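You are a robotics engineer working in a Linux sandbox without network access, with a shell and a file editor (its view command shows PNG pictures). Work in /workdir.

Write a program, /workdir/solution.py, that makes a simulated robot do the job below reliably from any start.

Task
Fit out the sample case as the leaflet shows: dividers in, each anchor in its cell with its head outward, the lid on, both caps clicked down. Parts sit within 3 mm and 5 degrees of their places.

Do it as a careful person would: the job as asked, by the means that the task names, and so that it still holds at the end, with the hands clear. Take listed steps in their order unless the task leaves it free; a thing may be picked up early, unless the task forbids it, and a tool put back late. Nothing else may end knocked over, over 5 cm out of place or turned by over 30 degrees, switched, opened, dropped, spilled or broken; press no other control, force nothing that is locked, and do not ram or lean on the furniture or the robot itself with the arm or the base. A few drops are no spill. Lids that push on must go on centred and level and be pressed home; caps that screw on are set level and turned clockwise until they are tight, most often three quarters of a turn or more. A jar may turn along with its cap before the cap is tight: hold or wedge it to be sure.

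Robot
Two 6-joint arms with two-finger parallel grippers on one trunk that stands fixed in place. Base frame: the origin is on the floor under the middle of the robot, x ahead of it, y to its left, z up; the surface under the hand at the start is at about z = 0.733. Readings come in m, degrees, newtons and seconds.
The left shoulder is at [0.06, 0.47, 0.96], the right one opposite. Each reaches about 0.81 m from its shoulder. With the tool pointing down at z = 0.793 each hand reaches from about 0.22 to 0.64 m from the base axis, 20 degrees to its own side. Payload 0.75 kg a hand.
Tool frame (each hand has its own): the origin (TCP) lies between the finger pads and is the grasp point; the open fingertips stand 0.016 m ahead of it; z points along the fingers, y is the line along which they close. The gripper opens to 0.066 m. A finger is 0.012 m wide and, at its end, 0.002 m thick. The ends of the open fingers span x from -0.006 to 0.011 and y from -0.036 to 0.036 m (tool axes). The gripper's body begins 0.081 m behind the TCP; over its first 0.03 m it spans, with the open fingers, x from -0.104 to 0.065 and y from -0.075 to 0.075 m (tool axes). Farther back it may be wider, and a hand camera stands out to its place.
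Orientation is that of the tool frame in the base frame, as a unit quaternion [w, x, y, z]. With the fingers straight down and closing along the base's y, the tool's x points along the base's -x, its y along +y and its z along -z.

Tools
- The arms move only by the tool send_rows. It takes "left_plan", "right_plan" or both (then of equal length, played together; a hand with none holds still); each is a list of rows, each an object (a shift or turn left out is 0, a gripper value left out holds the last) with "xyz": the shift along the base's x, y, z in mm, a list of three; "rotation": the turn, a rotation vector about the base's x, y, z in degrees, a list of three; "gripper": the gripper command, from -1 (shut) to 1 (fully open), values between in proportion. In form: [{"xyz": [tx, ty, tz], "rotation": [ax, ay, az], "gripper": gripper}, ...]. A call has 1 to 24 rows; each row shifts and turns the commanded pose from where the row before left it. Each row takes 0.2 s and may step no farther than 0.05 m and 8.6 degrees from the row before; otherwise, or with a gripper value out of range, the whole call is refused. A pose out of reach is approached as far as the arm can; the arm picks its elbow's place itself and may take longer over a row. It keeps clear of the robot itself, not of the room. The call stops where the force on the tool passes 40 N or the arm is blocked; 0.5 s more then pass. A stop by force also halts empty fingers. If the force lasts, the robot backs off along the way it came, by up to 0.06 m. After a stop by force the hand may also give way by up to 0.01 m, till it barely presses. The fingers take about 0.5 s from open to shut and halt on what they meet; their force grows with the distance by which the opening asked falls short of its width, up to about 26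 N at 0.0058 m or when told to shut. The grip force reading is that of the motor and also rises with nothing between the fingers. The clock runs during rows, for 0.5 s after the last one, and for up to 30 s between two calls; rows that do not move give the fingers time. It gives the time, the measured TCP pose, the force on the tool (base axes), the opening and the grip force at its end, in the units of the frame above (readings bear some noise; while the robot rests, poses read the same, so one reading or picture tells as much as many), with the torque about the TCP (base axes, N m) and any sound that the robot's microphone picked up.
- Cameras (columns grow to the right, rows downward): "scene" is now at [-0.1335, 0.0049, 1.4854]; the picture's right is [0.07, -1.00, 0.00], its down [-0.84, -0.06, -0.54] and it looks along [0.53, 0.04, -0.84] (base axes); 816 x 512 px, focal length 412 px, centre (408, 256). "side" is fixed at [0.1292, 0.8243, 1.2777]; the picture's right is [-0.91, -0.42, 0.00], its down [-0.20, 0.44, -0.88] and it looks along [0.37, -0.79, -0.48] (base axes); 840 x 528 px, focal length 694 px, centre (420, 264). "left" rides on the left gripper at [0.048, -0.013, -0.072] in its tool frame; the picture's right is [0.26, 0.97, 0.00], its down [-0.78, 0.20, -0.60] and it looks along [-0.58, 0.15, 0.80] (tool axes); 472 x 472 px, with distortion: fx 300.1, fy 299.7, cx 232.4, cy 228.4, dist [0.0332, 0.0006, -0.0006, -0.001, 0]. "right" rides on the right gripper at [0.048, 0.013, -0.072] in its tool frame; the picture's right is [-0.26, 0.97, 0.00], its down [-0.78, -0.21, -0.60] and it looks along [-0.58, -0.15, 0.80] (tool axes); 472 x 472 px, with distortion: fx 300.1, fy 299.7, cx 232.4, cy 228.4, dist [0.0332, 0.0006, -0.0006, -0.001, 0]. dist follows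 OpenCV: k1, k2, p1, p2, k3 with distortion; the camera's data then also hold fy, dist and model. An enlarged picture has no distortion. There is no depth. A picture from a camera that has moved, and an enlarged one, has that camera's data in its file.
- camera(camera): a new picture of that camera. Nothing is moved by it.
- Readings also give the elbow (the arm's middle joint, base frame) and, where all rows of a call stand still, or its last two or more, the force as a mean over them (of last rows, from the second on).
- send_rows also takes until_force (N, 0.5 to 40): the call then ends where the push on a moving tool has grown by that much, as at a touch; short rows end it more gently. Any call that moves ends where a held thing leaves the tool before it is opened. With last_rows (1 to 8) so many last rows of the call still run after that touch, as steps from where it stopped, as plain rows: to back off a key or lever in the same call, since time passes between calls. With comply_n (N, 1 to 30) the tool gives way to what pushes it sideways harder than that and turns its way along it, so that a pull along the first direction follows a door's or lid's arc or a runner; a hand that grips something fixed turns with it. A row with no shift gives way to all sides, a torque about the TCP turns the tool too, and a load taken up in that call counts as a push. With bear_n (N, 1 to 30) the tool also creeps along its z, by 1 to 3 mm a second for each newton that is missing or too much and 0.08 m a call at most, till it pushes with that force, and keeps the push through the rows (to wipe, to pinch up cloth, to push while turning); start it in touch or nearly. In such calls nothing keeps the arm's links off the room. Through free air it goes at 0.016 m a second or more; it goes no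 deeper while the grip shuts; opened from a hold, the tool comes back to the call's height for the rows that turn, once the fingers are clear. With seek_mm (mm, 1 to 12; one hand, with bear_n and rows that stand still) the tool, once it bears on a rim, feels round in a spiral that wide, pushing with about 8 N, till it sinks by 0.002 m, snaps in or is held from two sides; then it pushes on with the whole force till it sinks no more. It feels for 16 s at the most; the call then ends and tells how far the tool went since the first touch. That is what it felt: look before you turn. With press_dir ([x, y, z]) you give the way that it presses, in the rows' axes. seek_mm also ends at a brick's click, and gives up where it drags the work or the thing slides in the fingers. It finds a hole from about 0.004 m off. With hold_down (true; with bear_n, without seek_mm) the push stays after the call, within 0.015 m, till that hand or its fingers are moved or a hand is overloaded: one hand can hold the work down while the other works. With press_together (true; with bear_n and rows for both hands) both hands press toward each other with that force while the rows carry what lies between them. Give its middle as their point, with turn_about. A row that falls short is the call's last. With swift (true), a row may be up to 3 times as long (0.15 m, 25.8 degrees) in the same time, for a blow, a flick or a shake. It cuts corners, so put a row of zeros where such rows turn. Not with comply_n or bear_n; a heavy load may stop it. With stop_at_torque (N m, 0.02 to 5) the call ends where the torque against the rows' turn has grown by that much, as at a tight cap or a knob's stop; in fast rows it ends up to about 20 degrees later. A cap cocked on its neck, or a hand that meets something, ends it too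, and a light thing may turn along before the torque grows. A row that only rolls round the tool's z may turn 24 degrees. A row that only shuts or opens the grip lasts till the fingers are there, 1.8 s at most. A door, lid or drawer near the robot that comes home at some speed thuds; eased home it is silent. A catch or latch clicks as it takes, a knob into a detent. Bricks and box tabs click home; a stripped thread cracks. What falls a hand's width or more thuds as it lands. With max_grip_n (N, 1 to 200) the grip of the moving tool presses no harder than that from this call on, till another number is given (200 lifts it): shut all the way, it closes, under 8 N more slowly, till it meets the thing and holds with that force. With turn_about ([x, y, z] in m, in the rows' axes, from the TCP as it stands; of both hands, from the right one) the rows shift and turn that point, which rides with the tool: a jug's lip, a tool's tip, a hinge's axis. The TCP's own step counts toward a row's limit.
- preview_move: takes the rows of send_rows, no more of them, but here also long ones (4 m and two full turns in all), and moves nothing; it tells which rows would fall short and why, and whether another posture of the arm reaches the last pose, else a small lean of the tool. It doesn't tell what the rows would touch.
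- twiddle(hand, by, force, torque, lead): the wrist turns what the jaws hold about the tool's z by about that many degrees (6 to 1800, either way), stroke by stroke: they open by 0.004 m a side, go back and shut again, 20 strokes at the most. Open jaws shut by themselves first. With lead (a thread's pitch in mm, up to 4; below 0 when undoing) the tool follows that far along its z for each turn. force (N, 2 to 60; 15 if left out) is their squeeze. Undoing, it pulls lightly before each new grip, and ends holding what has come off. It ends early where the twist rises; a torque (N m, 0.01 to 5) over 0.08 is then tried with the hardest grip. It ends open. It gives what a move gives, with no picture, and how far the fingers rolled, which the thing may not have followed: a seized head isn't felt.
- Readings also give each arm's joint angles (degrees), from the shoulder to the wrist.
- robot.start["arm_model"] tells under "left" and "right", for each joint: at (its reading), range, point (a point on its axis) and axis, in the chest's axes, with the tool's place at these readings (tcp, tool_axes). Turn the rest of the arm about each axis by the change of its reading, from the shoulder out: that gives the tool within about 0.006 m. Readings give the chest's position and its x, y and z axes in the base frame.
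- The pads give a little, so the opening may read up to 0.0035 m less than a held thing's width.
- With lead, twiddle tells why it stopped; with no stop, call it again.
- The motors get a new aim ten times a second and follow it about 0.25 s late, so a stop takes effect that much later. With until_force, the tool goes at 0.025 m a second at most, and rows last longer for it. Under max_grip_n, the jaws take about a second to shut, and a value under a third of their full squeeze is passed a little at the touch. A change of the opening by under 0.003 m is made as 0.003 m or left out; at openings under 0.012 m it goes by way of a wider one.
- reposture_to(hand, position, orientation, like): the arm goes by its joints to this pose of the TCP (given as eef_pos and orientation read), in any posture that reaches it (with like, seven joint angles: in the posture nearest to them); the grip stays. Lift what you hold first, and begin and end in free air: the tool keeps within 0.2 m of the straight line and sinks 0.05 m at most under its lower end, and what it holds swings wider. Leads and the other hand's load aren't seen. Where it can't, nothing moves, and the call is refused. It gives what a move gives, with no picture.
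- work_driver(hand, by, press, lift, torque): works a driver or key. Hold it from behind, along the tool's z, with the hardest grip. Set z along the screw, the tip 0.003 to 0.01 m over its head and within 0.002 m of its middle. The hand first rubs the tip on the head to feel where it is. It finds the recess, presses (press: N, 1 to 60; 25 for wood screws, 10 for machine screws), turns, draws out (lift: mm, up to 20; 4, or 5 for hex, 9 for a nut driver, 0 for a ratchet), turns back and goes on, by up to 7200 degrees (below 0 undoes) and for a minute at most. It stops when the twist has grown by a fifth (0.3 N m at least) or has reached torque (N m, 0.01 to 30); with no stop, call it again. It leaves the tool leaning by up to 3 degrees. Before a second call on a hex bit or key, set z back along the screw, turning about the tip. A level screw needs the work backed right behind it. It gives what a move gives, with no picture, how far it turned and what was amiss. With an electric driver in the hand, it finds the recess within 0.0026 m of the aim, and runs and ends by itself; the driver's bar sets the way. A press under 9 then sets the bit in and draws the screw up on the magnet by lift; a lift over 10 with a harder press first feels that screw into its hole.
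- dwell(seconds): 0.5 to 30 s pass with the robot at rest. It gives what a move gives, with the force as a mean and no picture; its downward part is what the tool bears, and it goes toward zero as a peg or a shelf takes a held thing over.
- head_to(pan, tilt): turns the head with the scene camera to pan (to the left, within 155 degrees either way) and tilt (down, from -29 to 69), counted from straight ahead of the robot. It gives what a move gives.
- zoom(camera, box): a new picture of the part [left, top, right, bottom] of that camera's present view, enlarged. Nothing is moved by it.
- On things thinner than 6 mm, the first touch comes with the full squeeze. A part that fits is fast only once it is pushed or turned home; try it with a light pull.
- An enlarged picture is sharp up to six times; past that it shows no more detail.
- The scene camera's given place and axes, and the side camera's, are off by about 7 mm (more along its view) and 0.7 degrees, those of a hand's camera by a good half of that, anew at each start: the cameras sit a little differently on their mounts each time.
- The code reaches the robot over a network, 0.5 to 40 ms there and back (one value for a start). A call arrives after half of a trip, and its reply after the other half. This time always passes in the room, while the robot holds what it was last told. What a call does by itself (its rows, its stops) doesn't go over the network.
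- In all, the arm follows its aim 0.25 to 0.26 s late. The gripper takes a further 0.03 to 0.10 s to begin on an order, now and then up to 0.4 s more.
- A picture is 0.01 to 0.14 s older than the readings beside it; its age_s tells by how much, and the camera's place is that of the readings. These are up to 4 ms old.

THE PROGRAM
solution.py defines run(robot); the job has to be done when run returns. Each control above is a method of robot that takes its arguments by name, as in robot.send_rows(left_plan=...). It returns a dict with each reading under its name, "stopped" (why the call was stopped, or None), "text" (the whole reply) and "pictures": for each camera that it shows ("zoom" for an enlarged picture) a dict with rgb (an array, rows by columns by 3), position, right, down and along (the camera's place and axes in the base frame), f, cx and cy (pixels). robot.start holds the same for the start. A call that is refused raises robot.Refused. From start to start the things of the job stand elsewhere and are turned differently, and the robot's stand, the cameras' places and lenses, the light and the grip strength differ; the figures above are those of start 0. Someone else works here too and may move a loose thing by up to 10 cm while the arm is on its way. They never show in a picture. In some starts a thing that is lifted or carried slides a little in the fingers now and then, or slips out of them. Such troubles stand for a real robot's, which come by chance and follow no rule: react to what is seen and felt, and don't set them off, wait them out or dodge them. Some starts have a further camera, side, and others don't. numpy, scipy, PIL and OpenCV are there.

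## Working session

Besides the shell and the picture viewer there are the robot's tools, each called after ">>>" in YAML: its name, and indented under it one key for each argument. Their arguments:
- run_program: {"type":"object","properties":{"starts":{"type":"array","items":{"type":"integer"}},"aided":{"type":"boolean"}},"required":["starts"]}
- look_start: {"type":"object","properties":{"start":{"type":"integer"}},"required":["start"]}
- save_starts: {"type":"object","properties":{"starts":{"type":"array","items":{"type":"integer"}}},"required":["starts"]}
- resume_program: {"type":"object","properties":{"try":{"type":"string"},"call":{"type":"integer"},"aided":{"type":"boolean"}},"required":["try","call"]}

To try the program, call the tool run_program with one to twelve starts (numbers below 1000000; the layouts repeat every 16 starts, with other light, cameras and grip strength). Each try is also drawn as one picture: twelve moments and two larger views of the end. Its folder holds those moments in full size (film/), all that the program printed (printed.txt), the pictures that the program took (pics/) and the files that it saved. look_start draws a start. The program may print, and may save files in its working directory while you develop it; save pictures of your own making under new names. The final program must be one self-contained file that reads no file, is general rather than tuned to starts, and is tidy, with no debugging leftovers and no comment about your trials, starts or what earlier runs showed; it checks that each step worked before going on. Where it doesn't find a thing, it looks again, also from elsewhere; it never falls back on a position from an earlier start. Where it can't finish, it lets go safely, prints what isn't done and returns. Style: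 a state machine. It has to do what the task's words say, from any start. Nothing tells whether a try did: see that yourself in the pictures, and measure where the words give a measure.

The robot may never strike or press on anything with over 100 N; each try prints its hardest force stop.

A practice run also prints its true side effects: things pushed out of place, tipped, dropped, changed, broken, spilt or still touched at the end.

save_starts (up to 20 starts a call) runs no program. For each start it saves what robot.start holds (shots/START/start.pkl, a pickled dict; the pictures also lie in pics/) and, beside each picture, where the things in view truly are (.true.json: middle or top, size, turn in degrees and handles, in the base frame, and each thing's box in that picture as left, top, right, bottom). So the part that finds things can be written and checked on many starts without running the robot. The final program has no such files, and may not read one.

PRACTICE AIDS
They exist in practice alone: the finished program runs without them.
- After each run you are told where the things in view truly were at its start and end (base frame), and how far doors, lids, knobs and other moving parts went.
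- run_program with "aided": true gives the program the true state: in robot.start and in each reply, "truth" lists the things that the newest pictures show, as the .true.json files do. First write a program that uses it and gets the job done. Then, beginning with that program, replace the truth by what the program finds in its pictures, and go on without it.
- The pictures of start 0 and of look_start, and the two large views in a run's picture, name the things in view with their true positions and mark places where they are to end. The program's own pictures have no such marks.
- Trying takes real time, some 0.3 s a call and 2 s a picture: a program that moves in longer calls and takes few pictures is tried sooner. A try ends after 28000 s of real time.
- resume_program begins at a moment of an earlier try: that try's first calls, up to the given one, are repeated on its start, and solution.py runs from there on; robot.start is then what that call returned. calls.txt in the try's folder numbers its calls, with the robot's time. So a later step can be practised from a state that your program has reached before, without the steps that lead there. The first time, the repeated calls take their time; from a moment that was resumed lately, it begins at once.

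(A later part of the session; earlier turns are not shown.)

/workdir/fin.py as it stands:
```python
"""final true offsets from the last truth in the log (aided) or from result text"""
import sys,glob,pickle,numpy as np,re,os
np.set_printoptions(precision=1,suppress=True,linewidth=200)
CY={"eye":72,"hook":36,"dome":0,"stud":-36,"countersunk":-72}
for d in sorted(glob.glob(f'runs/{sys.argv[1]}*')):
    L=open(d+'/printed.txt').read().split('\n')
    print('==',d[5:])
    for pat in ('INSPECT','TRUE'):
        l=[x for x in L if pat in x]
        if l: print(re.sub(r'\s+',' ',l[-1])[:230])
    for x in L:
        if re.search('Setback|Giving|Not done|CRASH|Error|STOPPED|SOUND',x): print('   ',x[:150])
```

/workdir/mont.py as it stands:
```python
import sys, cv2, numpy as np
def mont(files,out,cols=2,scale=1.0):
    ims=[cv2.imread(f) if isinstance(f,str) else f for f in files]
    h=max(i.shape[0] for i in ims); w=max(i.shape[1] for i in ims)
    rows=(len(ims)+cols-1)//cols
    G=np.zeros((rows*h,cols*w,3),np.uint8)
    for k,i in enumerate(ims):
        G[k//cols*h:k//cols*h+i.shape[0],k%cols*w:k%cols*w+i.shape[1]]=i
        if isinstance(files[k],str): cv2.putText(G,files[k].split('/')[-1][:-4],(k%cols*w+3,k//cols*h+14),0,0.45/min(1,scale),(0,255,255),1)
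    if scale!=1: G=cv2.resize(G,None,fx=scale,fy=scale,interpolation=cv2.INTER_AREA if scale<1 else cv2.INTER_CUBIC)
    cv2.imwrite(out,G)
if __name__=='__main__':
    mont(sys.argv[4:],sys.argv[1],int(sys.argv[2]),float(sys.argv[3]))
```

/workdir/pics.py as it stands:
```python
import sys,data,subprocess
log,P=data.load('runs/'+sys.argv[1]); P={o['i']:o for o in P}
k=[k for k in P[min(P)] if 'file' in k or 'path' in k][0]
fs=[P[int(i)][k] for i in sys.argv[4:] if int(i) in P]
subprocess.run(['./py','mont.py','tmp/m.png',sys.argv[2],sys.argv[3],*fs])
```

>>> run_program:
  starts: [136,137,138,139,140,141,142,143,144,145,146,147]
  aided: true

```text
start 136: the program ran to its end; ended at 653 s after 333 calls; force stops 0; side effects: none; picture: runs/041_start136/film.png
truly, at the start (base frame, m): wooden sample case middle [0.515, 0.044, 0.755], turned -102.0 degrees; red cross divider middle [0.281, -0.273, 0.754], turned -92.0 degrees; white long divider middle [0.307, -0.274, 0.754], turned -92.0 degrees; white long divider middle [0.333, -0.275, 0.754], turned -92.0 degrees; white long divider middle [0.359, -0.276, 0.754], turned -92.0 degrees; white long divider middle [0.385, -0.277, 0.754], turned -92.0 degrees; gold countersunk anchor middle [0.483, 0.467, 0.74], turned 77.0 degrees; gold stud anchor middle [0.356, 0.262, 0.74], turned 82.0 degrees; gold dome anchor middle [0.567, 0.452, 0.74], turned -105.0 degrees; gold hook anchor middle [0.406, 0.3, 0.741], turned 89.0 degrees; gold eye anchor middle [0.317, 0.439, 0.741], turned 93.0 degrees; silver countersunk anchor middle [0.374, 0.473, 0.74], turned -86.0 degrees; silver stud anchor middle [0.594, 0.284, 0.74], turned 80.0 degrees; silver dome anchor middle [0.306, 0.299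, 0.74], turned -90.0 degrees; silver hook anchor middle [0.501, 0.309, 0.741], turned -74.0 degrees; silver eye anchor middle [0.421, 0.431, 0.741], turned 91.0 degrees
truly, at the end (base frame, m): wooden sample case middle [0.515, 0.044, 0.755], turned -102.0 degrees; red cross divider middle [0.281, -0.273, 0.754], turned -92.0 degrees; white long divider middle [0.307, -0.274, 0.754], turned -92.0 degrees; white long divider middle [0.333, -0.275, 0.754], turned -92.0 degrees; white long divider middle [0.359, -0.276, 0.754], turned -92.0 degrees; white long divider middle [0.385, -0.277, 0.754], turned -92.0 degrees; gold countersunk anchor middle [0.483, 0.467, 0.74], turned 77.0 degrees; gold stud anchor middle [0.356, 0.262, 0.74], turned 82.0 degrees; gold dome anchor middle [0.567, 0.452, 0.74], turned -105.0 degrees; gold hook anchor middle [0.406, 0.3, 0.741], turned 89.0 degrees; gold eye anchor middle [0.317, 0.439, 0.741], turned 93.0 degrees; silver countersunk anchor middle [0.374, 0.473, 0.74], turned -86.0 degrees; silver stud anchor middle [0.594, 0.284, 0.74], turned 80.0 degrees; silver dome anchor middle [0.306, 0.299, 0.74], turned -90.0 degrees; silver hook anchor middle [0.501, 0.309, 0.741], turned -74.0 degrees; silver eye anchor middle [0.421, 0.431, 0.741], turned 91.0 degrees

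start 137: the program ran to its end; ended at 1610 s after 1152 calls; force stops 0; side effects: none; picture: runs/041_start137/film.png
truly, at the start (base frame, m): wooden sample case middle [0.464, 0.019, 0.752], turned -87.0 degrees; red cross divider middle [0.295, -0.313, 0.751], turned -91.0 degrees; white long divider middle [0.321, -0.313, 0.751], turned -91.0 degrees; white long divider middle [0.347, -0.314, 0.751], turned -91.0 degrees; white long divider middle [0.373, -0.314, 0.751], turned -91.0 degrees; white long divider middle [0.399, -0.314, 0.751], turned -91.0 degrees; gold countersunk anchor middle [0.588, 0.348, 0.737], turned 99.0 degrees; gold stud anchor middle [0.342, 0.225, 0.737], turned 96.0 degrees; gold dome anchor middle [0.655, 0.364, 0.737], turned -95.0 degrees; gold hook anchor middle [0.416, 0.243, 0.738], turned 97.0 degrees; gold eye anchor middle [0.339, 0.366, 0.738], turned 91.0 degrees; silver countersunk anchor middle [0.229, 0.305, 0.737], turned -90.0 degrees; silver stud anchor middle [0.6, 0.221, 0.737], turned 114.0 degrees; silver dome anchor middle [0.291, 0.202, 0.737], turned -81.0 degrees; silver hook anchor middle [0.472, 0.228, 0.738], turned -85.0 degrees; silver eye anchor middle [0.518, 0.294, 0.738], turned 97.0 degrees
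truly, at the end (base frame, m): wooden sample case middle [0.343, 0.022, 0.752], turned -87.0 degrees; red cross divider middle [0.343, 0.022, 0.748], turned -177.0 degrees; white long divider middle [0.289, 0.019, 0.748], turned -87.0 degrees; white long divider middle [0.325, 0.021, 0.748], turned -87.0 degrees; white long divider middle [0.361, 0.022, 0.748], turned -87.0 degrees; white long divider middle [0.397, 0.024, 0.748], turned -87.0 degrees; gold countersunk anchor middle [0.269, 0.074, 0.743], turned 93.0 degrees; gold stud anchor middle [0.305, 0.074, 0.744], turned 92.0 degrees; gold dome anchor middle [0.341, 0.078, 0.744], turned 9.0 degrees; gold hook anchor middle [0.376, 0.079, 0.744], turned 2.0 degrees; gold eye anchor middle [0.413, 0.08, 0.745], turned 152.0 degrees; silver countersunk anchor middle [0.274, -0.037, 0.743], turned -2.0 degrees; silver stud anchor middle [0.31, -0.036, 0.744], turned -3.0 degrees; silver dome anchor middle [0.345, -0.033, 0.744], turned -91.0 degrees; silver hook anchor middle [0.381, -0.032, 0.744], turned -178.0 degrees; silver eye anchor middle [0.417, -0.03, 0.745], turned -93.0 degrees

start 138: the program ran to its end; ended at 1763 s after 1268 calls; force stops 0; side effects: none; picture: runs/041_start138/film.png
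truly, at the start (base frame, m): wooden sample case middle [0.477, 0.011, 0.752], turned -97.0 degrees; red cross divider middle [0.252, -0.318, 0.751], turned -84.0 degrees; white long divider middle [0.278, -0.315, 0.751], turned -84.0 degrees; white long divider middle [0.304, -0.312, 0.751], turned -84.0 degrees; white long divider middle [0.329, -0.309, 0.751], turned -84.0 degrees; white long divider middle [0.355, -0.307, 0.751], turned -84.0 degrees; gold countersunk anchor middle [0.552, 0.37, 0.737], turned 97.0 degrees; gold stud anchor middle [0.297, 0.148, 0.737], turned 72.0 degrees; gold dome anchor middle [0.696, 0.27, 0.737], turned -76.0 degrees; gold hook anchor middle [0.47, 0.243, 0.738], turned 97.0 degrees; gold eye anchor middle [0.345, 0.419, 0.738], turned 80.0 degrees; silver countersunk anchor middle [0.444, 0.4, 0.737], turned -86.0 degrees; silver stud anchor middle [0.614, 0.208, 0.737], turned 62.0 degrees; silver dome anchor middle [0.332, 0.269, 0.737], turned -99.0 degrees; silver hook anchor middle [0.55, 0.207, 0.738], turned -98.0 degrees; silver eye anchor middle [0.494, 0.37, 0.738], turned 83.0 degrees
truly, at the end (base frame, m): wooden sample case middle [0.34, 0.029, 0.752], turned -86.0 degrees; red cross divider middle [0.34, 0.029, 0.748], turned -176.0 degrees; white long divider middle [0.286, 0.026, 0.748], turned -86.0 degrees; white long divider middle [0.322, 0.028, 0.748], turned -86.0 degrees; white long divider middle [0.358, 0.03, 0.748], turned -86.0 degrees; white long divider middle [0.393, 0.033, 0.748], turned -86.0 degrees; gold countersunk anchor middle [0.265, 0.08, 0.743], turned 147.0 degrees; gold stud anchor middle [0.299, 0.081, 0.744], turned 97.0 degrees; gold dome anchor middle [0.336, 0.083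, 0.744], turned 11.0 degrees; gold hook anchor middle [0.373, 0.086, 0.744], turned 4.0 degrees; gold eye anchor middle [0.407, 0.089, 0.745], turned 66.0 degrees; silver countersunk anchor middle [0.272, -0.032, 0.743], turned -88.0 degrees; silver stud anchor middle [0.308, -0.028, 0.744], turned -2.0 degrees; silver dome anchor middle [0.343, -0.025, 0.744], turned -91.0 degrees; silver hook anchor middle [0.38, -0.024, 0.744], turned -176.0 degrees; silver eye anchor middle [0.415, -0.022, 0.745], turned -88.0 degrees

start 139: the program ran to its end; ended at 1769 s after 1237 calls; force stops 0; side effects: none; picture: runs/041_start139/film.png
truly, at the start (base frame, m): wooden sample case middle [0.547, -0.031, 0.758], turned -91.0 degrees; red cross divider middle [0.345, -0.312, 0.757], turned -93.0 degrees; white long divider middle [0.371, -0.313, 0.757], turned -93.0 degrees; white long divider middle [0.397, -0.314, 0.757], turned -93.0 degrees; white long divider middle [0.423, -0.315, 0.757], turned -93.0 degrees; white long divider middle [0.449, -0.317, 0.757], turned -93.0 degrees; gold countersunk anchor middle [0.617, 0.301, 0.743], turned 89.0 degrees; gold stud anchor middle [0.479, 0.179, 0.743], turned 88.0 degrees; gold dome anchor middle [0.716, 0.284, 0.743], turned -96.0 degrees; gold hook anchor middle [0.547, 0.181, 0.744], turned 79.0 degrees; gold eye anchor middle [0.395, 0.332, 0.744], turned 88.0 degrees; silver countersunk anchor middle [0.477, 0.316, 0.743], turned -97.0 degrees; silver stud anchor middle [0.66, 0.188, 0.743], turned 97.0 degrees; silver dome anchor middle [0.403, 0.133, 0.743], turned -104.0 degrees; silver hook anchor middle [0.599, 0.173, 0.744], turned -93.0 degrees; silver eye anchor middle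 [0.552, 0.312, 0.744], turned 103.0 degrees
truly, at the end (base frame, m): wooden sample case middle [0.375, 0.04, 0.758], turned -91.0 degrees; red cross divider middle [0.375, 0.04, 0.754], turned 179.0 degrees; white long divider middle [0.32, 0.041, 0.754], turned -91.0 degrees; white long divider middle [0.356, 0.04, 0.754], turned -91.0 degrees; white long divider middle [0.392, 0.04, 0.754], turned -91.0 degrees; white long divider middle [0.429, 0.039, 0.754], turned -91.0 degrees; gold countersunk anchor middle [0.304, 0.096, 0.749], turned 102.0 degrees; gold stud anchor middle [0.339, 0.095, 0.75], turned 89.0 degrees; gold dome anchor middle [0.375, 0.096, 0.75], turned 5.0 degrees; gold hook anchor middle [0.411, 0.094, 0.75], turned -1.0 degrees; gold eye anchor middle [0.446, 0.095, 0.75], turned 90.0 degrees; silver countersunk anchor middle [0.3, -0.014, 0.749], turned -19.0 degrees; silver stud anchor middle [0.336, -0.015, 0.75], turned -5.0 degrees; silver dome anchor middle [0.374, -0.015, 0.75], turned -103.0 degrees; silver hook anchor middle [0.411, -0.016, 0.75], turned -179.0 degrees; silver eye anchor middle [0.445, -0.017, 0.751], turned -91.0 degrees

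start 140: the program ran to its end; ended at 1750 s after 1235 calls; force stops 0; side effects: none; picture: runs/041_start140/film.png
truly, at the start (base frame, m): wooden sample case middle [0.446, -0.032, 0.75], turned -92.0 degrees; red cross divider middle [0.282, -0.378, 0.748], turned -90.0 degrees; white long divider middle [0.308, -0.378, 0.748], turned -90.0 degrees; white long divider middle [0.334, -0.377, 0.748], turned -90.0 degrees; white long divider middle [0.36, -0.377, 0.748], turned -90.0 degrees; white long divider middle [0.386, -0.377, 0.748], turned -90.0 degrees; gold countersunk anchor middle [0.478, 0.313, 0.734], turned 92.0 degrees; gold stud anchor middle [0.319, 0.189, 0.735], turned 97.0 degrees; gold dome anchor middle [0.534, 0.353, 0.735], turned -102.0 degrees; gold hook anchor middle [0.392, 0.178, 0.736], turned 75.0 degrees; gold eye anchor middle [0.298, 0.319, 0.736], turned 99.0 degrees; silver countersunk anchor middle [0.377, 0.337, 0.734], turned -83.0 degrees; silver stud anchor middle [0.544, 0.231, 0.735], turned 94.0 degrees; silver dome anchor middle [0.251, 0.121, 0.735], turned -89.0 degrees; silver hook anchor middle [0.498, 0.196, 0.736], turned -86.0 degrees; silver eye anchor middle [0.423, 0.314, 0.736], turned 92.0 degrees
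truly, at the end (base frame, m): wooden sample case middle [0.363, 0.037, 0.75], turned -93.0 degrees; red cross divider middle [0.363, 0.037, 0.745], turned -3.0 degrees; white long divider middle [0.308, 0.04, 0.745], turned -93.0 degrees; white long divider middle [0.344, 0.039, 0.745], turned -93.0 degrees; white long divider middle [0.381, 0.036, 0.745], turned -93.0 degrees; white long divider middle [0.416, 0.035, 0.745], turned -93.0 degrees; gold countersunk anchor middle [0.293, 0.097, 0.741], turned 90.0 degrees; gold stud anchor middle [0.329, 0.094, 0.741], turned 62.0 degrees; gold dome anchor middle [0.364, 0.09, 0.741], turned 70.0 degrees; gold hook anchor middle [0.401, 0.091, 0.742], turned -2.0 degrees; gold eye anchor middle [0.437, 0.089, 0.742], turned 110.0 degrees; silver countersunk anchor middle [0.288, -0.015, 0.74], turned -93.0 degrees; silver stud anchor middle [0.324, -0.016, 0.741], turned -93.0 degrees; silver dome anchor middle [0.359, -0.015, 0.741], turned -7.0 degrees; silver hook anchor middle [0.395, -0.019, 0.742], turned 177.0 degrees; silver eye anchor middle [0.431, -0.022, 0.742], turned -90.0 degrees

start 141: the program ran to its end; ended at 1607 s after 1113 calls; force stops 0; side effects: none; picture: runs/041_start141/film.png
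truly, at the start (base frame, m): wooden sample case middle [0.598, 0.027, 0.755], turned -80.0 degrees; red cross divider middle [0.375, -0.292, 0.754], turned -87.0 degrees; white long divider middle [0.401, -0.29, 0.754], turned -87.0 degrees; white long divider middle [0.427, -0.289, 0.754], turned -87.0 degrees; white long divider middle [0.453, -0.288, 0.754], turned -87.0 degrees; white long divider middle [0.479, -0.287, 0.754], turned -87.0 degrees; gold countersunk anchor middle [0.584, 0.389, 0.74], turned 93.0 degrees; gold stud anchor middle [0.47, 0.274, 0.741], turned 91.0 degrees; gold dome anchor middle [0.701, 0.324, 0.741], turned -69.0 degrees; gold hook anchor middle [0.524, 0.27, 0.742], turned 96.0 degrees; gold eye anchor middle [0.386, 0.396, 0.742], turned 111.0 degrees; silver countersunk anchor middle [0.444, 0.391, 0.74], turned -89.0 degrees; silver stud anchor middle [0.625, 0.266, 0.741], turned 89.0 degrees; silver dome anchor middle [0.408, 0.208, 0.741], turned -77.0 degrees; silver hook anchor middle [0.573, 0.252, 0.742], turned -89.0 degrees; silver eye anchor middle [0.517, 0.396, 0.742], turned 81.0 degrees
truly, at the end (base frame, m): wooden sample case middle [0.374, 0.037, 0.755], turned -90.0 degrees; red cross divider middle [0.374, 0.037, 0.751], turned 0.0 degrees; white long divider middle [0.32, 0.036, 0.751], turned -90.0 degrees; white long divider middle [0.356, 0.036, 0.751], turned -90.0 degrees; white long divider middle [0.392, 0.036, 0.751], turned -90.0 degrees; white long divider middle [0.428, 0.037, 0.751], turned -90.0 degrees; gold countersunk anchor middle [0.302, 0.092, 0.746], turned 45.0 degrees; gold stud anchor middle [0.337, 0.092, 0.747], turned 74.0 degrees; gold dome anchor middle [0.373, 0.093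, 0.747], turned 6.0 degrees; gold hook anchor middle [0.411, 0.092, 0.747], turned -1.0 degrees; gold eye anchor middle [0.446, 0.093, 0.748], turned 135.0 degrees; silver countersunk anchor middle [0.302, -0.02, 0.746], turned -88.0 degrees; silver stud anchor middle [0.337, -0.02, 0.747], turned -5.0 degrees; silver dome anchor middle [0.374, -0.019, 0.747], turned -100.0 degrees; silver hook anchor middle [0.409, -0.019, 0.747], turned -180.0 degrees; silver eye anchor middle [0.447, -0.019, 0.748], turned -131.0 degrees

start 142: the program ran to its end; ended at 1678 s after 1188 calls; force stops 0; side effects: none; picture: runs/041_start142/film.png
truly, at the start (base frame, m): wooden sample case middle [0.452, 0.015, 0.763], turned -94.0 degrees; red cross divider middle [0.27, -0.268, 0.761], turned -91.0 degrees; white long divider middle [0.296, -0.268, 0.761], turned -91.0 degrees; white long divider middle [0.322, -0.268, 0.761], turned -91.0 degrees; white long divider middle [0.348, -0.269, 0.761], turned -91.0 degrees; white long divider middle [0.374, -0.269, 0.761], turned -91.0 degrees; gold countersunk anchor middle [0.52, 0.416, 0.747], turned 81.0 degrees; gold stud anchor middle [0.372, 0.239, 0.748], turned 90.0 degrees; gold dome anchor middle [0.605, 0.364, 0.748], turned -126.0 degrees; gold hook anchor middle [0.445, 0.233, 0.749], turned 76.0 degrees; gold eye anchor middle [0.313, 0.277, 0.749], turned 105.0 degrees; silver countersunk anchor middle [0.374, 0.384, 0.747], turned -93.0 degrees; silver stud anchor middle [0.617, 0.124, 0.748], turned 90.0 degrees; silver dome anchor middle [0.287, 0.124, 0.748], turned -106.0 degrees; silver hook anchor middle [0.516, 0.295, 0.749], turned -75.0 degrees; silver eye anchor middle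 [0.44, 0.39, 0.749], turned 92.0 degrees
truly, at the end (base frame, m): wooden sample case middle [0.357, 0.035, 0.763], turned -94.0 degrees; red cross divider middle [0.357, 0.035, 0.758], turned -4.0 degrees; white long divider middle [0.303, 0.039, 0.758], turned -94.0 degrees; white long divider middle [0.34, 0.037, 0.758], turned -94.0 degrees; white long divider middle [0.375, 0.034, 0.758], turned -94.0 degrees; white long divider middle [0.411, 0.032, 0.758], turned -94.0 degrees; gold countersunk anchor middle [0.29, 0.096, 0.754], turned 100.0 degrees; gold stud anchor middle [0.325, 0.094, 0.754], turned 36.0 degrees; gold dome anchor middle [0.362, 0.09, 0.754], turned 96.0 degrees; gold hook anchor middle [0.397, 0.088, 0.755], turned -5.0 degrees; gold eye anchor middle [0.432, 0.085, 0.755], turned 58.0 degrees; silver countersunk anchor middle [0.281, -0.015, 0.754], turned -94.0 degrees; silver stud anchor middle [0.317, -0.017, 0.754], turned -10.0 degrees; silver dome anchor middle [0.353, -0.02, 0.754], turned -100.0 degrees; silver hook anchor middle [0.389, -0.023, 0.755], turned 176.0 degrees; silver eye anchor middle [0.425, -0.025, 0.755], turned -127.0 degrees

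start 143: the program ran to its end; ended at 1592 s after 1108 calls; force stops 1, the hardest at 40 N; side effects: none; picture: runs/041_start143/film.png
truly, at the start (base frame, m): wooden sample case middle [0.478, 0.074, 0.745], turned 5.0 degrees; red cross divider middle [0.339, -0.258, 0.744], turned -55.0 degrees; white long divider middle [0.36, -0.243, 0.744], turned -55.0 degrees; white long divider middle [0.382, -0.228, 0.744], turned -55.0 degrees; white long divider middle [0.403, -0.213, 0.744], turned -55.0 degrees; white long divider middle [0.424, -0.198, 0.744], turned -55.0 degrees; gold countersunk anchor middle [0.48, 0.434, 0.73], turned 88.0 degrees; gold stud anchor middle [0.378, 0.315, 0.731], turned 102.0 degrees; gold dome anchor middle [0.639, 0.351, 0.731], turned -108.0 degrees; gold hook anchor middle [0.441, 0.252, 0.732], turned 94.0 degrees; gold eye anchor middle [0.254, 0.412, 0.732], turned 94.0 degrees; silver countersunk anchor middle [0.364, 0.441, 0.73], turned -96.0 degrees; silver stud anchor middle [0.56, 0.259, 0.731], turned 93.0 degrees; silver dome anchor middle [0.316, 0.293, 0.731], turned -72.0 degrees; silver hook anchor middle [0.487, 0.264, 0.732], turned -84.0 degrees; silver eye anchor middle [0.426, 0.438, 0.732], turned 99.0 degrees
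truly, at the end (base frame, m): wooden sample case middle [0.364, 0.047, 0.745], turned 26.0 degrees; red cross divider middle [0.364, 0.047, 0.741], turned -64.0 degrees; white long divider middle [0.388, -0.002, 0.741], turned 26.0 degrees; white long divider middle [0.371, 0.03, 0.741], turned 26.0 degrees; white long divider middle [0.356, 0.062, 0.741], turned 26.0 degrees; white long divider middle [0.34, 0.095, 0.741], turned 26.0 degrees; gold countersunk anchor middle [0.345, -0.042, 0.736], turned -91.0 degrees; gold stud anchor middle [0.33, -0.008, 0.737], turned -75.0 degrees; gold dome anchor middle [0.314, 0.022, 0.737], turned -178.0 degrees; gold hook anchor middle [0.298, 0.054, 0.737], turned 116.0 degrees; gold eye anchor middle [0.282, 0.088, 0.738], turned -110.0 degrees; silver countersunk anchor middle [0.444, 0.006, 0.736], turned 29.0 degrees; silver stud anchor middle [0.429, 0.039, 0.737], turned 35.0 degrees; silver dome anchor middle [0.413, 0.072, 0.737], turned -31.0 degrees; silver hook anchor middle [0.398, 0.103, 0.737], turned -64.0 degrees; silver eye anchor middle [0.382, 0.135, 0.738], turned 55.0 degrees

start 144: the program ran to its end; ended at 2171 s after 1498 calls; force stops 0; side effects: none; picture: runs/041_start144/film.png
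truly, at the start (base frame, m): wooden sample case middle [0.49, -0.068, 0.753], turned -92.0 degrees; red cross divider middle [0.301, -0.331, 0.751], turned -108.0 degrees; white long divider middle [0.326, -0.339, 0.751], turned -108.0 degrees; white long divider middle [0.35, -0.347, 0.751], turned -108.0 degrees; white long divider middle [0.375, -0.355, 0.751], turned -108.0 degrees; white long divider middle [0.4, -0.364, 0.751], turned -108.0 degrees; gold countersunk anchor middle [0.51, 0.313, 0.737], turned 81.0 degrees; gold stud anchor middle [0.335, 0.17, 0.738], turned 117.0 degrees; gold dome anchor middle [0.705, 0.206, 0.738], turned -52.0 degrees; gold hook anchor middle [0.431, 0.142, 0.739], turned 107.0 degrees; gold eye anchor middle [0.298, 0.288, 0.739], turned 82.0 degrees; silver countersunk anchor middle [0.401, 0.326, 0.737], turned -91.0 degrees; silver stud anchor middle [0.6, 0.149, 0.738], turned 95.0 degrees; silver dome anchor middle [0.299, 0.05, 0.738], turned -111.0 degrees; silver hook anchor middle [0.503, 0.166, 0.739], turned -87.0 degrees; silver eye anchor middle [0.45, 0.301, 0.739], turned 87.0 degrees
truly, at the end (base frame, m): wooden sample case middle [0.344, 0.031, 0.753], turned -91.0 degrees; red cross divider middle [0.344, 0.031, 0.748], turned 179.0 degrees; white long divider middle [0.29, 0.033, 0.748], turned -91.0 degrees; white long divider middle [0.326, 0.031, 0.748], turned -91.0 degrees; white long divider middle [0.362, 0.031, 0.748], turned -91.0 degrees; white long divider middle [0.398, 0.03, 0.748], turned -91.0 degrees; gold countersunk anchor middle [0.273, 0.088, 0.744], turned 87.0 degrees; gold stud anchor middle [0.309, 0.087, 0.744], turned 54.0 degrees; gold dome anchor middle [0.347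, 0.085, 0.744], turned 3.0 degrees; gold hook anchor middle [0.38, 0.086, 0.745], turned -2.0 degrees; gold eye anchor middle [0.417, 0.086, 0.745], turned 106.0 degrees; silver countersunk anchor middle [0.271, -0.022, 0.743], turned -91.0 degrees; silver stud anchor middle [0.307, -0.023, 0.744], turned -7.0 degrees; silver dome anchor middle [0.346, -0.025, 0.744], turned -139.0 degrees; silver hook anchor middle [0.379, -0.025, 0.745], turned 179.0 degrees; silver eye anchor middle [0.415, -0.026, 0.745], turned -91.0 degrees

start 145: the program ran to its end; ended at 1626 s after 1152 calls; force stops 0; side effects: none; picture: runs/041_start145/film.png
truly, at the start (base frame, m): wooden sample case middle [0.553, 0.057, 0.764], turned -91.0 degrees; red cross divider middle [0.34, -0.237, 0.762], turned -105.0 degrees; white long divider middle [0.365, -0.244, 0.762], turned -105.0 degrees; white long divider middle [0.39, -0.251, 0.762], turned -105.0 degrees; white long divider middle [0.415, -0.257, 0.762], turned -105.0 degrees; white long divider middle [0.44, -0.264, 0.762], turned -105.0 degrees; gold countersunk anchor middle [0.544, 0.451, 0.749], turned 94.0 degrees; gold stud anchor middle [0.404, 0.188, 0.749], turned 90.0 degrees; gold dome anchor middle [0.692, 0.426, 0.749], turned -109.0 degrees; gold hook anchor middle [0.481, 0.267, 0.75], turned 96.0 degrees; gold eye anchor middle [0.342, 0.422, 0.75], turned 122.0 degrees; silver countersunk anchor middle [0.422, 0.405, 0.749], turned -94.0 degrees; silver stud anchor middle [0.638, 0.288, 0.749], turned 106.0 degrees; silver dome anchor middle [0.341, 0.236, 0.749], turned -73.0 degrees; silver hook anchor middle [0.572, 0.309, 0.75], turned -93.0 degrees; silver eye anchor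 middle [0.486, 0.453, 0.75], turned 106.0 degrees
truly, at the end (base frame, m): wooden sample case middle [0.358, 0.028, 0.764], turned -91.0 degrees; red cross divider middle [0.358, 0.028, 0.759], turned 179.0 degrees; white long divider middle [0.304, 0.028, 0.759], turned -91.0 degrees; white long divider middle [0.34, 0.028, 0.759], turned -91.0 degrees; white long divider middle [0.376, 0.028, 0.759], turned -91.0 degrees; white long divider middle [0.412, 0.027, 0.759], turned -91.0 degrees; gold countersunk anchor middle [0.287, 0.085, 0.755], turned 55.0 degrees; gold stud anchor middle [0.323, 0.084, 0.755], turned 63.0 degrees; gold dome anchor middle [0.358, 0.083, 0.755], turned 6.0 degrees; gold hook anchor middle [0.395, 0.083, 0.756], turned -1.0 degrees; gold eye anchor middle [0.431, 0.082, 0.757], turned 89.0 degrees; silver countersunk anchor middle [0.286, -0.027, 0.755], turned -91.0 degrees; silver stud anchor middle [0.32, -0.027, 0.755], turned -7.0 degrees; silver dome anchor middle [0.358, -0.028, 0.756], turned -107.0 degrees; silver hook anchor middle [0.393, -0.028, 0.756], turned 179.0 degrees; silver eye anchor middle [0.43, -0.029, 0.757], turned -127.0 degrees

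start 146: the program ran to its end; ended at 1826 s after 1341 calls; force stops 0; side effects: none; picture: runs/041_start146/film.png
truly, at the start (base frame, m): wooden sample case middle [0.572, -0.121, 0.758], turned 11.0 degrees; red cross divider middle [0.324, -0.388, 0.757], turned -104.0 degrees; white long divider middle [0.349, -0.394, 0.757], turned -104.0 degrees; white long divider middle [0.374, -0.4, 0.757], turned -104.0 degrees; white long divider middle [0.4, -0.407, 0.757], turned -104.0 degrees; white long divider middle [0.425, -0.413, 0.757], turned -104.0 degrees; gold countersunk anchor middle [0.71, 0.149, 0.743], turned 82.0 degrees; gold stud anchor middle [0.467, 0.099, 0.743], turned 77.0 degrees; gold dome anchor middle [0.622, 0.296, 0.743], turned -80.0 degrees; gold hook anchor middle [0.537, 0.13, 0.744], turned 73.0 degrees; gold eye anchor middle [0.38, 0.29, 0.744], turned 79.0 degrees; silver countersunk anchor middle [0.476, 0.295, 0.743], turned -95.0 degrees; silver stud anchor middle [0.651, 0.12, 0.743], turned 91.0 degrees; silver dome anchor middle [0.394, 0.144, 0.743], turned -107.0 degrees; silver hook anchor middle [0.602, 0.132, 0.744], turned -97.0 degrees; silver eye anchor middle [0.53, 0.279, 0.744], turned 68.0 degrees
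truly, at the end (base frame, m): wooden sample case middle [0.375, 0.039, 0.758], turned 87.0 degrees; red cross divider middle [0.375, 0.039, 0.754], turned 177.0 degrees; white long divider middle [0.321, 0.041, 0.754], turned -92.0 degrees; white long divider middle [0.357, 0.039, 0.754], turned -93.0 degrees; white long divider middle [0.393, 0.038, 0.754], turned -93.0 degrees; white long divider middle [0.429, 0.037, 0.754], turned -93.0 degrees; gold countersunk anchor middle [0.443, -0.02, 0.749], turned -5.0 degrees; gold stud anchor middle [0.408, -0.017, 0.75], turned -51.0 degrees; gold dome anchor middle [0.372, -0.017, 0.75], turned -73.0 degrees; gold hook anchor middle [0.336, -0.014, 0.75], turned 177.0 degrees; gold eye anchor middle [0.301, -0.014, 0.751], turned -91.0 degrees; silver countersunk anchor middle [0.449, 0.09, 0.749], turned 40.0 degrees; silver stud anchor middle [0.413, 0.092, 0.75], turned 171.0 degrees; silver dome anchor middle [0.377, 0.094, 0.75], turned 77.0 degrees; silver hook anchor middle [0.341, 0.096, 0.75], turned -2.0 degrees; silver eye anchor middle [0.306, 0.097, 0.751], turned 97.0 degrees

start 147: the program ran to its end; ended at 1664 s after 1227 calls; force stops 0; side effects: none; picture: runs/041_start147/film.png
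truly, at the start (base frame, m): wooden sample case middle [0.529, -0.036, 0.76], turned -91.0 degrees; red cross divider middle [0.327, -0.387, 0.758], turned -67.0 degrees; white long divider middle [0.351, -0.377, 0.758], turned -67.0 degrees; white long divider middle [0.375, -0.367, 0.758], turned -67.0 degrees; white long divider middle [0.399, -0.356, 0.758], turned -67.0 degrees; white long divider middle [0.423, -0.346, 0.758], turned -67.0 degrees; gold countersunk anchor middle [0.502, 0.343, 0.745], turned 91.0 degrees; gold stud anchor middle [0.378, 0.142, 0.745], turned 68.0 degrees; gold dome anchor middle [0.646, 0.213, 0.745], turned -100.0 degrees; gold hook anchor middle [0.442, 0.226, 0.746], turned 95.0 degrees; gold eye anchor middle [0.323, 0.351, 0.746], turned 92.0 degrees; silver countersunk anchor middle [0.374, 0.327, 0.745], turned -79.0 degrees; silver stud anchor middle [0.59, 0.206, 0.745], turned 94.0 degrees; silver dome anchor middle [0.298, 0.165, 0.745], turned -90.0 degrees; silver hook anchor middle [0.529, 0.227, 0.746], turned -76.0 degrees; silver eye anchor middle [0.433, 0.346, 0.746], turned 102.0 degrees
truly, at the end (base frame, m): wooden sample case middle [0.349, 0.031, 0.76], turned -90.0 degrees; red cross divider middle [0.349, 0.031, 0.755], turned 0.0 degrees; white long divider middle [0.295, 0.031, 0.755], turned -90.0 degrees; white long divider middle [0.331, 0.031, 0.755], turned -90.0 degrees; white long divider middle [0.367, 0.031, 0.755], turned -90.0 degrees; white long divider middle [0.404, 0.031, 0.755], turned -90.0 degrees; gold countersunk anchor middle [0.278, 0.086, 0.751], turned 65.0 degrees; gold stud anchor middle [0.312, 0.086, 0.751], turned 20.0 degrees; gold dome anchor middle [0.349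, 0.086, 0.751], turned 6.0 degrees; gold hook anchor middle [0.386, 0.087, 0.752], turned -1.0 degrees; gold eye anchor middle [0.42, 0.087, 0.753], turned 54.0 degrees; silver countersunk anchor middle [0.278, -0.024, 0.751], turned -90.0 degrees; silver stud anchor middle [0.313, -0.023, 0.751], turned -55.0 degrees; silver dome anchor middle [0.349, -0.025, 0.752], turned -140.0 degrees; silver hook anchor middle [0.385, -0.023, 0.752], turned 179.0 degrees; silver eye anchor middle [0.422, -0.025, 0.753], turned -138.0 degrees
```

```bash
cd /workdir; ./py fin.py 041 | cut -c1-150 | grep -v SOUND | uniq -c | cut -c5-; grep -c ROLLED runs/041*/printed.txt | tr '\n' ' '; grep -av "  go " runs/041_start136/printed.txt | head -30 | cut -c1-170
```

```text
  1 == 041_start136
 17     Setback: the right camera does not see the fingers.
  1     Giving up: could not get past the setbacks with the case.
  1     Not done: cross divider, long divider 1, long divider 2, long divider 3, long divider 4, gold eye anchor, gold hook anchor, gold dome anchor, gold
  1 == 041_start137
  1 1151 1597 INSPECT x [ 0.8 0. -0.3 1.6 -0.1 -0.3 -0. -0.1 0.3 0.2] y [ 1.3 0.3 0.7 0.6 0.2 -0.9 -0. -0.4 0.2 0.3] not seated [] [ 0.6 0.8 0. 0.6 -0.1 0
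  1 1151 1597 TRUE x [ 0.8 -0.2 -0.5 1.6 -0.3 0.8 0.9 -0.5 0.7 -0.2] y [ 0.9 -0.1 0.9 0.8 0.8 -0.8 -0.9 -0.9 0. 0. ]
  1     Setback: the gold dome anchor is not where it was.
  1 == 041_start138
  1 1267 1752 INSPECT x [ 0.8 1. 1.2 1.1 -0.1 0.8 0.3 -0.8 -0.7 0.4] y [-1.1 1. -0.4 -1.4 1.2 -0.3 0.1 -0.4 -0.3 -0.2] not seated [] [-0.7 0.5 -0. -0.7 0.
  1 1267 1752 TRUE x [-0.1 0.5 1.4 0.8 -0.6 1.1 0.6 -1.4 -0.9 0.6] y [-1. 0.9 -0.2 -1.3 0.7 -0.7 0.2 -0.8 0.1 -0.1]
  1 == 041_start139
  1 1236 1758 INSPECT x [-0.6 0.2 -0.5 0.7 -0.1 -0.1 -0.7 -0.2 -0.3 0. ] y [-1.6 -0.4 -0.8 -0.3 0.5 -0.6 1.8 0.3 -1.8 -2.1] not seated [] [ 0.8 0.8 -0. 0.
  1 1236 1758 TRUE x [-1.2 0.4 -0.5 1.1 0.7 0.7 0.3 -0.5 0.2 -0.2] y [-2. -0.9 -1. -1. 0. -1. 1. -0. -2. -2. ]
  1     Setback: the gold hook anchor has rolled on.
  1 == 041_start140
  1 1234 1739 INSPECT x [ 0.2 0.2 3.1 0.1 -0.6 -0.1 -0.5 -2.9 -0.4 0.1] y [ 0.1 0.1 -1.4 0. 0.2 -0.8 -0.5 -1.6 -0.4 0.2] not seated [] [ 0.8 0.2 -0. 0.8 0
  1 1234 1739 TRUE x [-0.8 -0.9 2.5 0.4 -0.8 0.3 -0.8 -3.4 -0.5 0.4] y [-0.8 -0.9 -1.8 -0.9 -1. -1. -1.1 -1.3 -0.2 -0.2]
  1     Setback: the silver dome anchor is not where it was.
  1     Not done: gold dome anchor (off its place), silver dome anchor (off its place).
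  1 == 041_start141
  1 1112 1593 INSPECT x [-0. 0.4 -0.4 -0.1 0.3 0.5 0.3 0.3 0.7 0.9] y [ 0.8 1.6 -0.5 -0.4 0.1 0.9 -0.3 0.2 -0.8 0.2] not seated [] [ 0.3 -0.3 -0. 0.3 -0.3
  1 1112 1593 TRUE x [-1. 0. -0.5 0.5 0.5 1. 1. 0.5 1.5 1.5] y [ 0. 1. -1. -1. 0. 1. -1. 0. -1. 0.]
  1     Setback: the second cap is not where it was.
  1 == 041_start142
  1 1187 1666 INSPECT x [ 0.6 0.5 0.6 -0.7 0.3 -0.4 0. -0.3 -0. 0.3] y [-1.1 0.1 0.4 -0.9 0.4 0.1 0.1 -0.6 -0.3 -0.4] not seated [] [-0.7 0.7 -0. -0.7 -0.
  1 1187 1666 TRUE x [-0.1 -0.6 0.3 -1.1 -0.7 0.1 0.6 -0.4 -0.8 -0.3] y [-0.7 0.2 1.2 -0. 0.9 0. -0. -0.2 -0.3 -0.3]
  1     Setback: the silver hook anchor has rolled on.
  1 == 041_start143
  1 1106 1578 INSPECT x [ 0.6 -0.2 -0. 1.6 -0.6 -0.6 -0. -0.4 -0.1 -1.9] y [ 1. -0.6 -0.4 1.4 1. -0.8 0.1 1.7 0.5 0.8] not seated [] [-0.3 0.5 0. -0.3 -0.
  1 1106 1578 TRUE x [-0.7 -1.2 -0.4 0.8 -0.6 -0.3 0.1 -0.5 -0.6 -1.6] y [ 0.8 -0.8 -0.6 1.5 0.3 -0.8 -0.6 1. 0.3 0.1]
  1      419  564    STOPPED stopped in row 2 (left hand): the force on the tool passed its limit at 40 N (the readings are from after the stop); the comm
  1     Setback: the left arm stopped: stopped in row 2 (left hand): the force on the tool passed its limit at 40 N (the readings are from after the stop)
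  1     Setback: the silver hook anchor has rolled on.
  1 == 041_start144
  1 1497 2160 INSPECT x [-0.1 -0.4 1.7 0.1 -0.1 -0. 0.4 0.5 -0.9 -0.8] y [-0.5 -1.1 1.5 0.1 -0.1 -0.5 -0.2 2.9 0.3 0.2] not seated [] [ 0.8 0.3 0. 0.8 0.1
  1 1497 2160 TRUE x [-1.2 -0.6 1.5 0.1 -0.3 0.7 0.4 0.5 -0.9 -1.2] y [ 0. -1. 2.1 0. 0. -0. -0. 3. -0.1 -0.1]
  1 == 041_start145
  1 1151 1614 INSPECT x [ 0.4 -0.1 0.2 0. -0.2 0.3 0.1 0.8 0.1 0.8] y [-0.6 0.4 -0.8 -0.6 -0.4 0.2 -0. 0.5 -1.1 0. ] not seated [] [-0. 0.7 -0. -0. 0.7 0.
  1 1151 1614 TRUE x [-0.2 -0.6 0.5 0.1 -0.3 0.7 0.4 0.5 0.2 0.7] y [ 0. 0. -1. 0. 0. 1. -0. 1. -1. 1.]
  1 == 041_start146
  1 1340 1814 INSPECT x [ 0.1 0.7 -0.4 1.6 -0.1 0. 0.1 0.2 -0.3 -1.2] y [-0. 0.3 0.8 0.5 1.3 -0.7 0.4 0.2 0.3 0.7] not seated [] [-0.2 -0.5 -0. -0.2 -0.9 
  1 1340 1814 TRUE x [-1.8 0.1 -0.6 1.3 0.1 -0.7 0.1 -0.5 -0.6 -0.7] y [-0.9 0.2 0.1 0.1 1. -0.1 0.9 0.9 0.8 0.8]
  1     Setback: the second cap is not where it was.
  1     Setback: the lid is not where it was.
  1 == 041_start147
  1 1226 1652 INSPECT x [ 0.4 -0.1 0.4 0.6 1. 0.4 -0.9 0.5 -1. 0.2] y [-1.7 0.4 -0.2 -1.6 0.2 1. -0.7 0.3 -0.1 0.3] not seated [] [-0. 0.6 -0. -0. 0.5 0. 
  1 1226 1652 TRUE x [-1. -1. 0.5 0.5 0.5 1. -1. 0.5 -1.5 -0.5] y [-1. 1. 0. -1. 1. 1. 0. 0. 0. 1.]
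  1     Setback: the left hand is held back.
runs/041_start136/printed.txt:0 runs/041_start137/printed.txt:1 runs/041_start138/printed.txt:4 runs/041_start139/printed.txt:4 runs/041_start140/printed.txt:2 runs/041_start141/printed.txt:0 runs/041_start142/printed.txt:1 runs/041_start143/printed.txt:0 runs/041_start144/printed.txt:9 runs/041_start145/printed.txt:2 runs/041_start146/printed.txt:1 runs/041_start147/printed.txt:2   26   15 SURVEY missing [] case [510.  39.] -102 False -102.0
  40   65 look l  0.83 0.88 0.00 0.83 0.88 0.00 dh [-4.3 -4.8  1.4 -1.3  0.6  2.2]
  44   72 look l  0.91 0.96 0.00 0.91 0.96 0.00 dh [ 1.5  1.4  0.1  0.   0.1 -0.1]
  48   79 look l  0.90 0.95 0.00 0.90 0.95 0.00 dh [-0.3  0.8 -0.3  0.   0.   0. ]
Setback: the right camera does not see the fingers.
  67  120 SURVEY missing [] case [510.  39.] -102 False -102.0
Setback: the right camera does not see the fingers.
  84  152 SURVEY missing [] case [510.  39.] -102 False -102.0
Setback: the right camera does not see the fingers.
 101  185 SURVEY missing [] case [510.  39.] -102 False -102.0
Setback: the right camera does not see the fingers.
 118  218 SURVEY missing [] case [510.  39.] -102 False -102.0
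Setback: the right camera does not see the fingers.
 135  251 SURVEY missing [] case [510.  39.] -102 False -102.0
Setback: the right camera does not see the fingers.
 152  285 SURVEY missing [] case [510.  39.] -102 False -102.0
Setback: the right camera does not see the fingers.
 169  318 SURVEY missing [] case [510.  39.] -102 False -102.0
Setback: the right camera does not see the fingers.
 186  350 SURVEY missing [] case [510.  39.] -102 False -102.0
Setback: the right camera does not see the fingers.
 203  383 SURVEY missing [] case [510.  39.] -102 False -102.0
Setback: the right camera does not see the fingers.
 220  417 SURVEY missing [] case [510.  39.] -102 False -102.0
Setback: the right camera does not see the fingers.
 237  450 SURVEY missing [] case [510.  39.] -102 False -102.0
Setback: the right camera does not see the fingers.
 254  484 SURVEY missing [] case [510.  39.] -102 False -102.0
Setback: the right camera does not see the fingers.
 271  518 SURVEY missing [] case [510.  39.] -102 False -102.0
```

```bash
cd /workdir && ./py pics.py 041_start136 4 0.8 30 54 57 60; for s in 137 140 144; do echo == $s; grep -a "dome\|INSPECT" runs/041_start$s/printed.txt | grep -av " look " | cut -c1-150; done
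```

```text
== 137
 119  179 ASIDE silver dome anchor left [295. 196.  10.] [4. 0.] [410. 380.  10.] roll 0
 147  221 LAID silver dome anchor [ 0.4 -1.2 -0.   0.  -0.   0.6]
 602  789 SEAT gold dome anchor left [ -4. -30.] roll 0
Setback: the gold dome anchor is not where it was.
 630  829 INSPECT x [ 0.6 -0.3] y [1.7 0.2] not seated ['gold dome anchor', 'gold stud anchor', 'gold countersunk anchor', 'silver eye anchor']
 630  829 SEAT gold dome anchor left [-1.  0.] roll -30
 661  878 SEATED gold dome anchor [-0.3  1.   0.  -0.3  0.8  0. ] true [-0.5  0.9 -0.2] roll 0
 819 1098 SEAT silver dome anchor left [13.  0.] roll -0
 849 1139 SEATED silver dome anchor [-0.1 -0.7 -0.  -0.1 -0.4 -0. ] true [-0.5 -0.9 -0.2] roll -0
 928 1254 INSPECT x [ 0.5 -0.2 -0.6  1.4 -0.  -0.3  0.1 -0.2  0.2  0. ] y [ 1.4  0.3  0.7  0.6  2.6 -0.6  0.1 -0.4  0.2  0.4] not seated ['lid', 'firs
 954 1296 INSPECT x [ 0.5 -0.2 -0.5  1.4 -0.1 -0.3  0.  -0.2  0.2  0.1] y [ 1.4  0.4  0.8  0.7  0.4 -0.5  0.2 -0.3  0.3  0.5] not seated ['lid', 'firs
1007 1395 INSPECT x [ 0.6 -0.1 -0.5  1.4 -0.2 -0.4 -0.1 -0.3  0.2  0.1] y [ 1.2  0.3  0.7  0.6  0.3 -0.8  0.  -0.4  0.2  0.3] not seated ['first cap',
1151 1597 INSPECT x [ 0.8  0.  -0.3  1.6 -0.1 -0.3 -0.  -0.1  0.3  0.2] y [ 1.3  0.3  0.7  0.6  0.2 -0.9 -0.  -0.4  0.2  0.3] not seated [] [ 0.6  0.8
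== 140
 130  220 ASIDE silver dome anchor left [239. 124.  10.] [ 4. 20.] [310. 470.  10.] roll 0
Setback: the silver dome anchor is not where it was.
 594  792 SEAT gold dome anchor left [4. 0.] roll -0
 636  853 SEATED gold dome anchor [2.4 5.4 0.  2.4 4.2 0. ] true [ 2.2  4.2 -0.2] roll 0
 818 1123 SEAT silver dome anchor left [13.  0.] roll -0
 861 1180 SEATED silver dome anchor [-2.2  6.4  0.  -2.2  3.8  0. ] true [-2.7  4.8 -0.2] roll -0
 948 1305 INSPECT x [-0.   0.1  2.5  0.1 -0.5  0.1 -0.4 -2.3 -0.3  0.2] y [ 0.3  0.3  3.4  0.2  0.4 -0.5 -0.4  5.4 -0.2  0.5] not seated ['lid', 'firs
 981 1362 ROLLED gold dome anchor left 3.5 [2.5 3.4] [ 2.3  2.2 -0.2] -> [ 2.5 -1.2] [ 2.5 -1.8 -0.2]
1010 1417 ROLLED silver dome anchor right 3.5 [-2.3  5.1] [-3.3 -2.3 -0.2] -> [-2.5 -1.5] [-2.4 -1.2 -0.2]
1018 1437 INSPECT x [ 0.1  0.2  2.9  0.1 -0.5  0.2 -0.4 -2.6 -0.3  0.2] y [ 0.3  0.3 -1.1  0.1  0.3 -0.5 -0.4 -1.4 -0.3  0.4] not seated ['lid', 'firs
1074 1524 INSPECT x [ 0.2  0.1  3.   0.1 -0.6 -0.  -0.5 -2.6 -0.3  0.1] y [ 0.1  0.2 -1.1  0.1  0.3 -0.7 -0.5 -1.5 -0.3  0.3] not seated ['first cap',
1234 1739 INSPECT x [ 0.2  0.2  3.1  0.1 -0.6 -0.1 -0.5 -2.9 -0.4  0.1] y [ 0.1  0.1 -1.4  0.   0.2 -0.8 -0.5 -1.6 -0.4  0.2] not seated [] [ 0.8  0.2
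Not done: gold dome anchor (off its place), silver dome anchor (off its place).
== 144
 156  257 ASIDE silver dome anchor left [304.  47.  10.] [4. 0.] [400. 500.  10.] roll 0
 180  297 LAID silver dome anchor [-0.1 -0.1  0.  -0.  -0.  -0.5]
 645  877 SEAT gold dome anchor left [ 18. -30.] roll 0
 689  942 SEATED gold dome anchor [1.  1.3 0.  1.1 5.2 0. ] true [ 1.4  3.1 -0.2] roll 0
 837 1146 SEAT silver dome anchor left [13.  0.] roll -0
 891 1217 SEATED silver dome anchor [ 0.7 -2.2 -0.   0.7 -3.7 -0. ] true [ 0.6 -3.  -0.2] roll -0
 984 1349 INSPECT x [-0.4 -0.8  0.9 -0.  -0.1  0.3  0.5  0.5 -1.  -0.8] y [ 0.1  0.9  2.5  0.3  0.1  2.3  4.1 -2.8  0.5  0.6] not seated ['lid', 'firs
1007 1394 ROLLED gold dome anchor left 3.5 [0.9 2.5] [ 1.5  2.1 -0.2] -> [ 1.  -3.6] [ 0.6 -4.  -0.2]
1090 1536 ROLLED silver dome anchor right 3.5 [ 0.5 -2.7] [ 0.6 -3.  -0.2] -> [ 0.6 -2.8] [ 0.6 -3.  -0.2]
1096 1549 INSPECT x [-0.3 -0.6  0.9  0.  -0.1  0.3  0.5  0.6 -1.  -0.8] y [-0.1 -0.  -3.7  0.2  0.1 -0.2 -0.2 -2.8  0.5  0.5] not seated ['lid', 'firs
1119 1588 ROLLED gold dome anchor left 3.5 [ 0.9 -3.7] [ 0.6 -4.  -0.2] -> [ 1.2 -3.6] [ 1.6 -3.9 -0.2]
1143 1629 ROLLED silver dome anchor right 3.5 [ 0.5 -2.8] [ 0.6 -3.  -0.2] -> [0.3 2.4] [ 0.5  2.  -0.2]
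1149 1642 INSPECT x [-0.4 -0.8  1.1  0.  -0.1  0.3  0.5  0.3 -1.  -0.8] y [ 0.  -0.2 -3.6  0.3  0.1 -0.2 -0.2  2.5  0.5  0.5] not seated ['lid', 'firs
1173 1687 ROLLED gold dome anchor left 3.5 [ 1.1 -3.6] [ 1.6 -3.9 -0.2] -> [1.4 1.6] [ 1.5  2.1 -0.2]
1206 1745 ROLLED silver dome anchor right 3.5 [0.2 2.3] [ 0.5  2.  -0.2] -> [0.4 2.3] [ 0.5  2.  -0.2]
1212 1757 INSPECT x [-0.4 -0.7  1.4  0.  -0.1  0.3  0.5  0.3 -1.  -0.8] y [-0.  -0.4  1.7  0.2  0.1 -0.2 -0.2  2.3  0.4  0.5] not seated ['lid', 'firs
1237 1798 ROLLED silver dome anchor right 3.5 [0.3 2.3] [ 0.5  2.  -0.2] -> [0.5 2.8] [ 0.5  3.  -0.2]
1243 1811 INSPECT x [-0.3 -0.7  1.4  0.  -0.1  0.2  0.5  0.4 -1.  -0.8] y [-0.  -0.4  1.7  0.2  0.1 -0.3 -0.2  2.8  0.4  0.4] not seated ['lid', 'firs
1306 1907 INSPECT x [-0.2 -0.6  1.5  0.  -0.2  0.2  0.4  0.2 -1.1 -0.9] y [-0.4 -0.8  1.6  0.2 -0.1 -0.5 -0.4  2.8  0.4  0.3] not seated ['first cap',
1497 2160 INSPECT x [-0.1 -0.4  1.7  0.1 -0.1 -0.   0.4  0.5 -0.9 -0.8] y [-0.5 -1.1  1.5  0.1 -0.1 -0.5 -0.2  2.9  0.3  0.2] not seated [] [ 0.8  0.3
```

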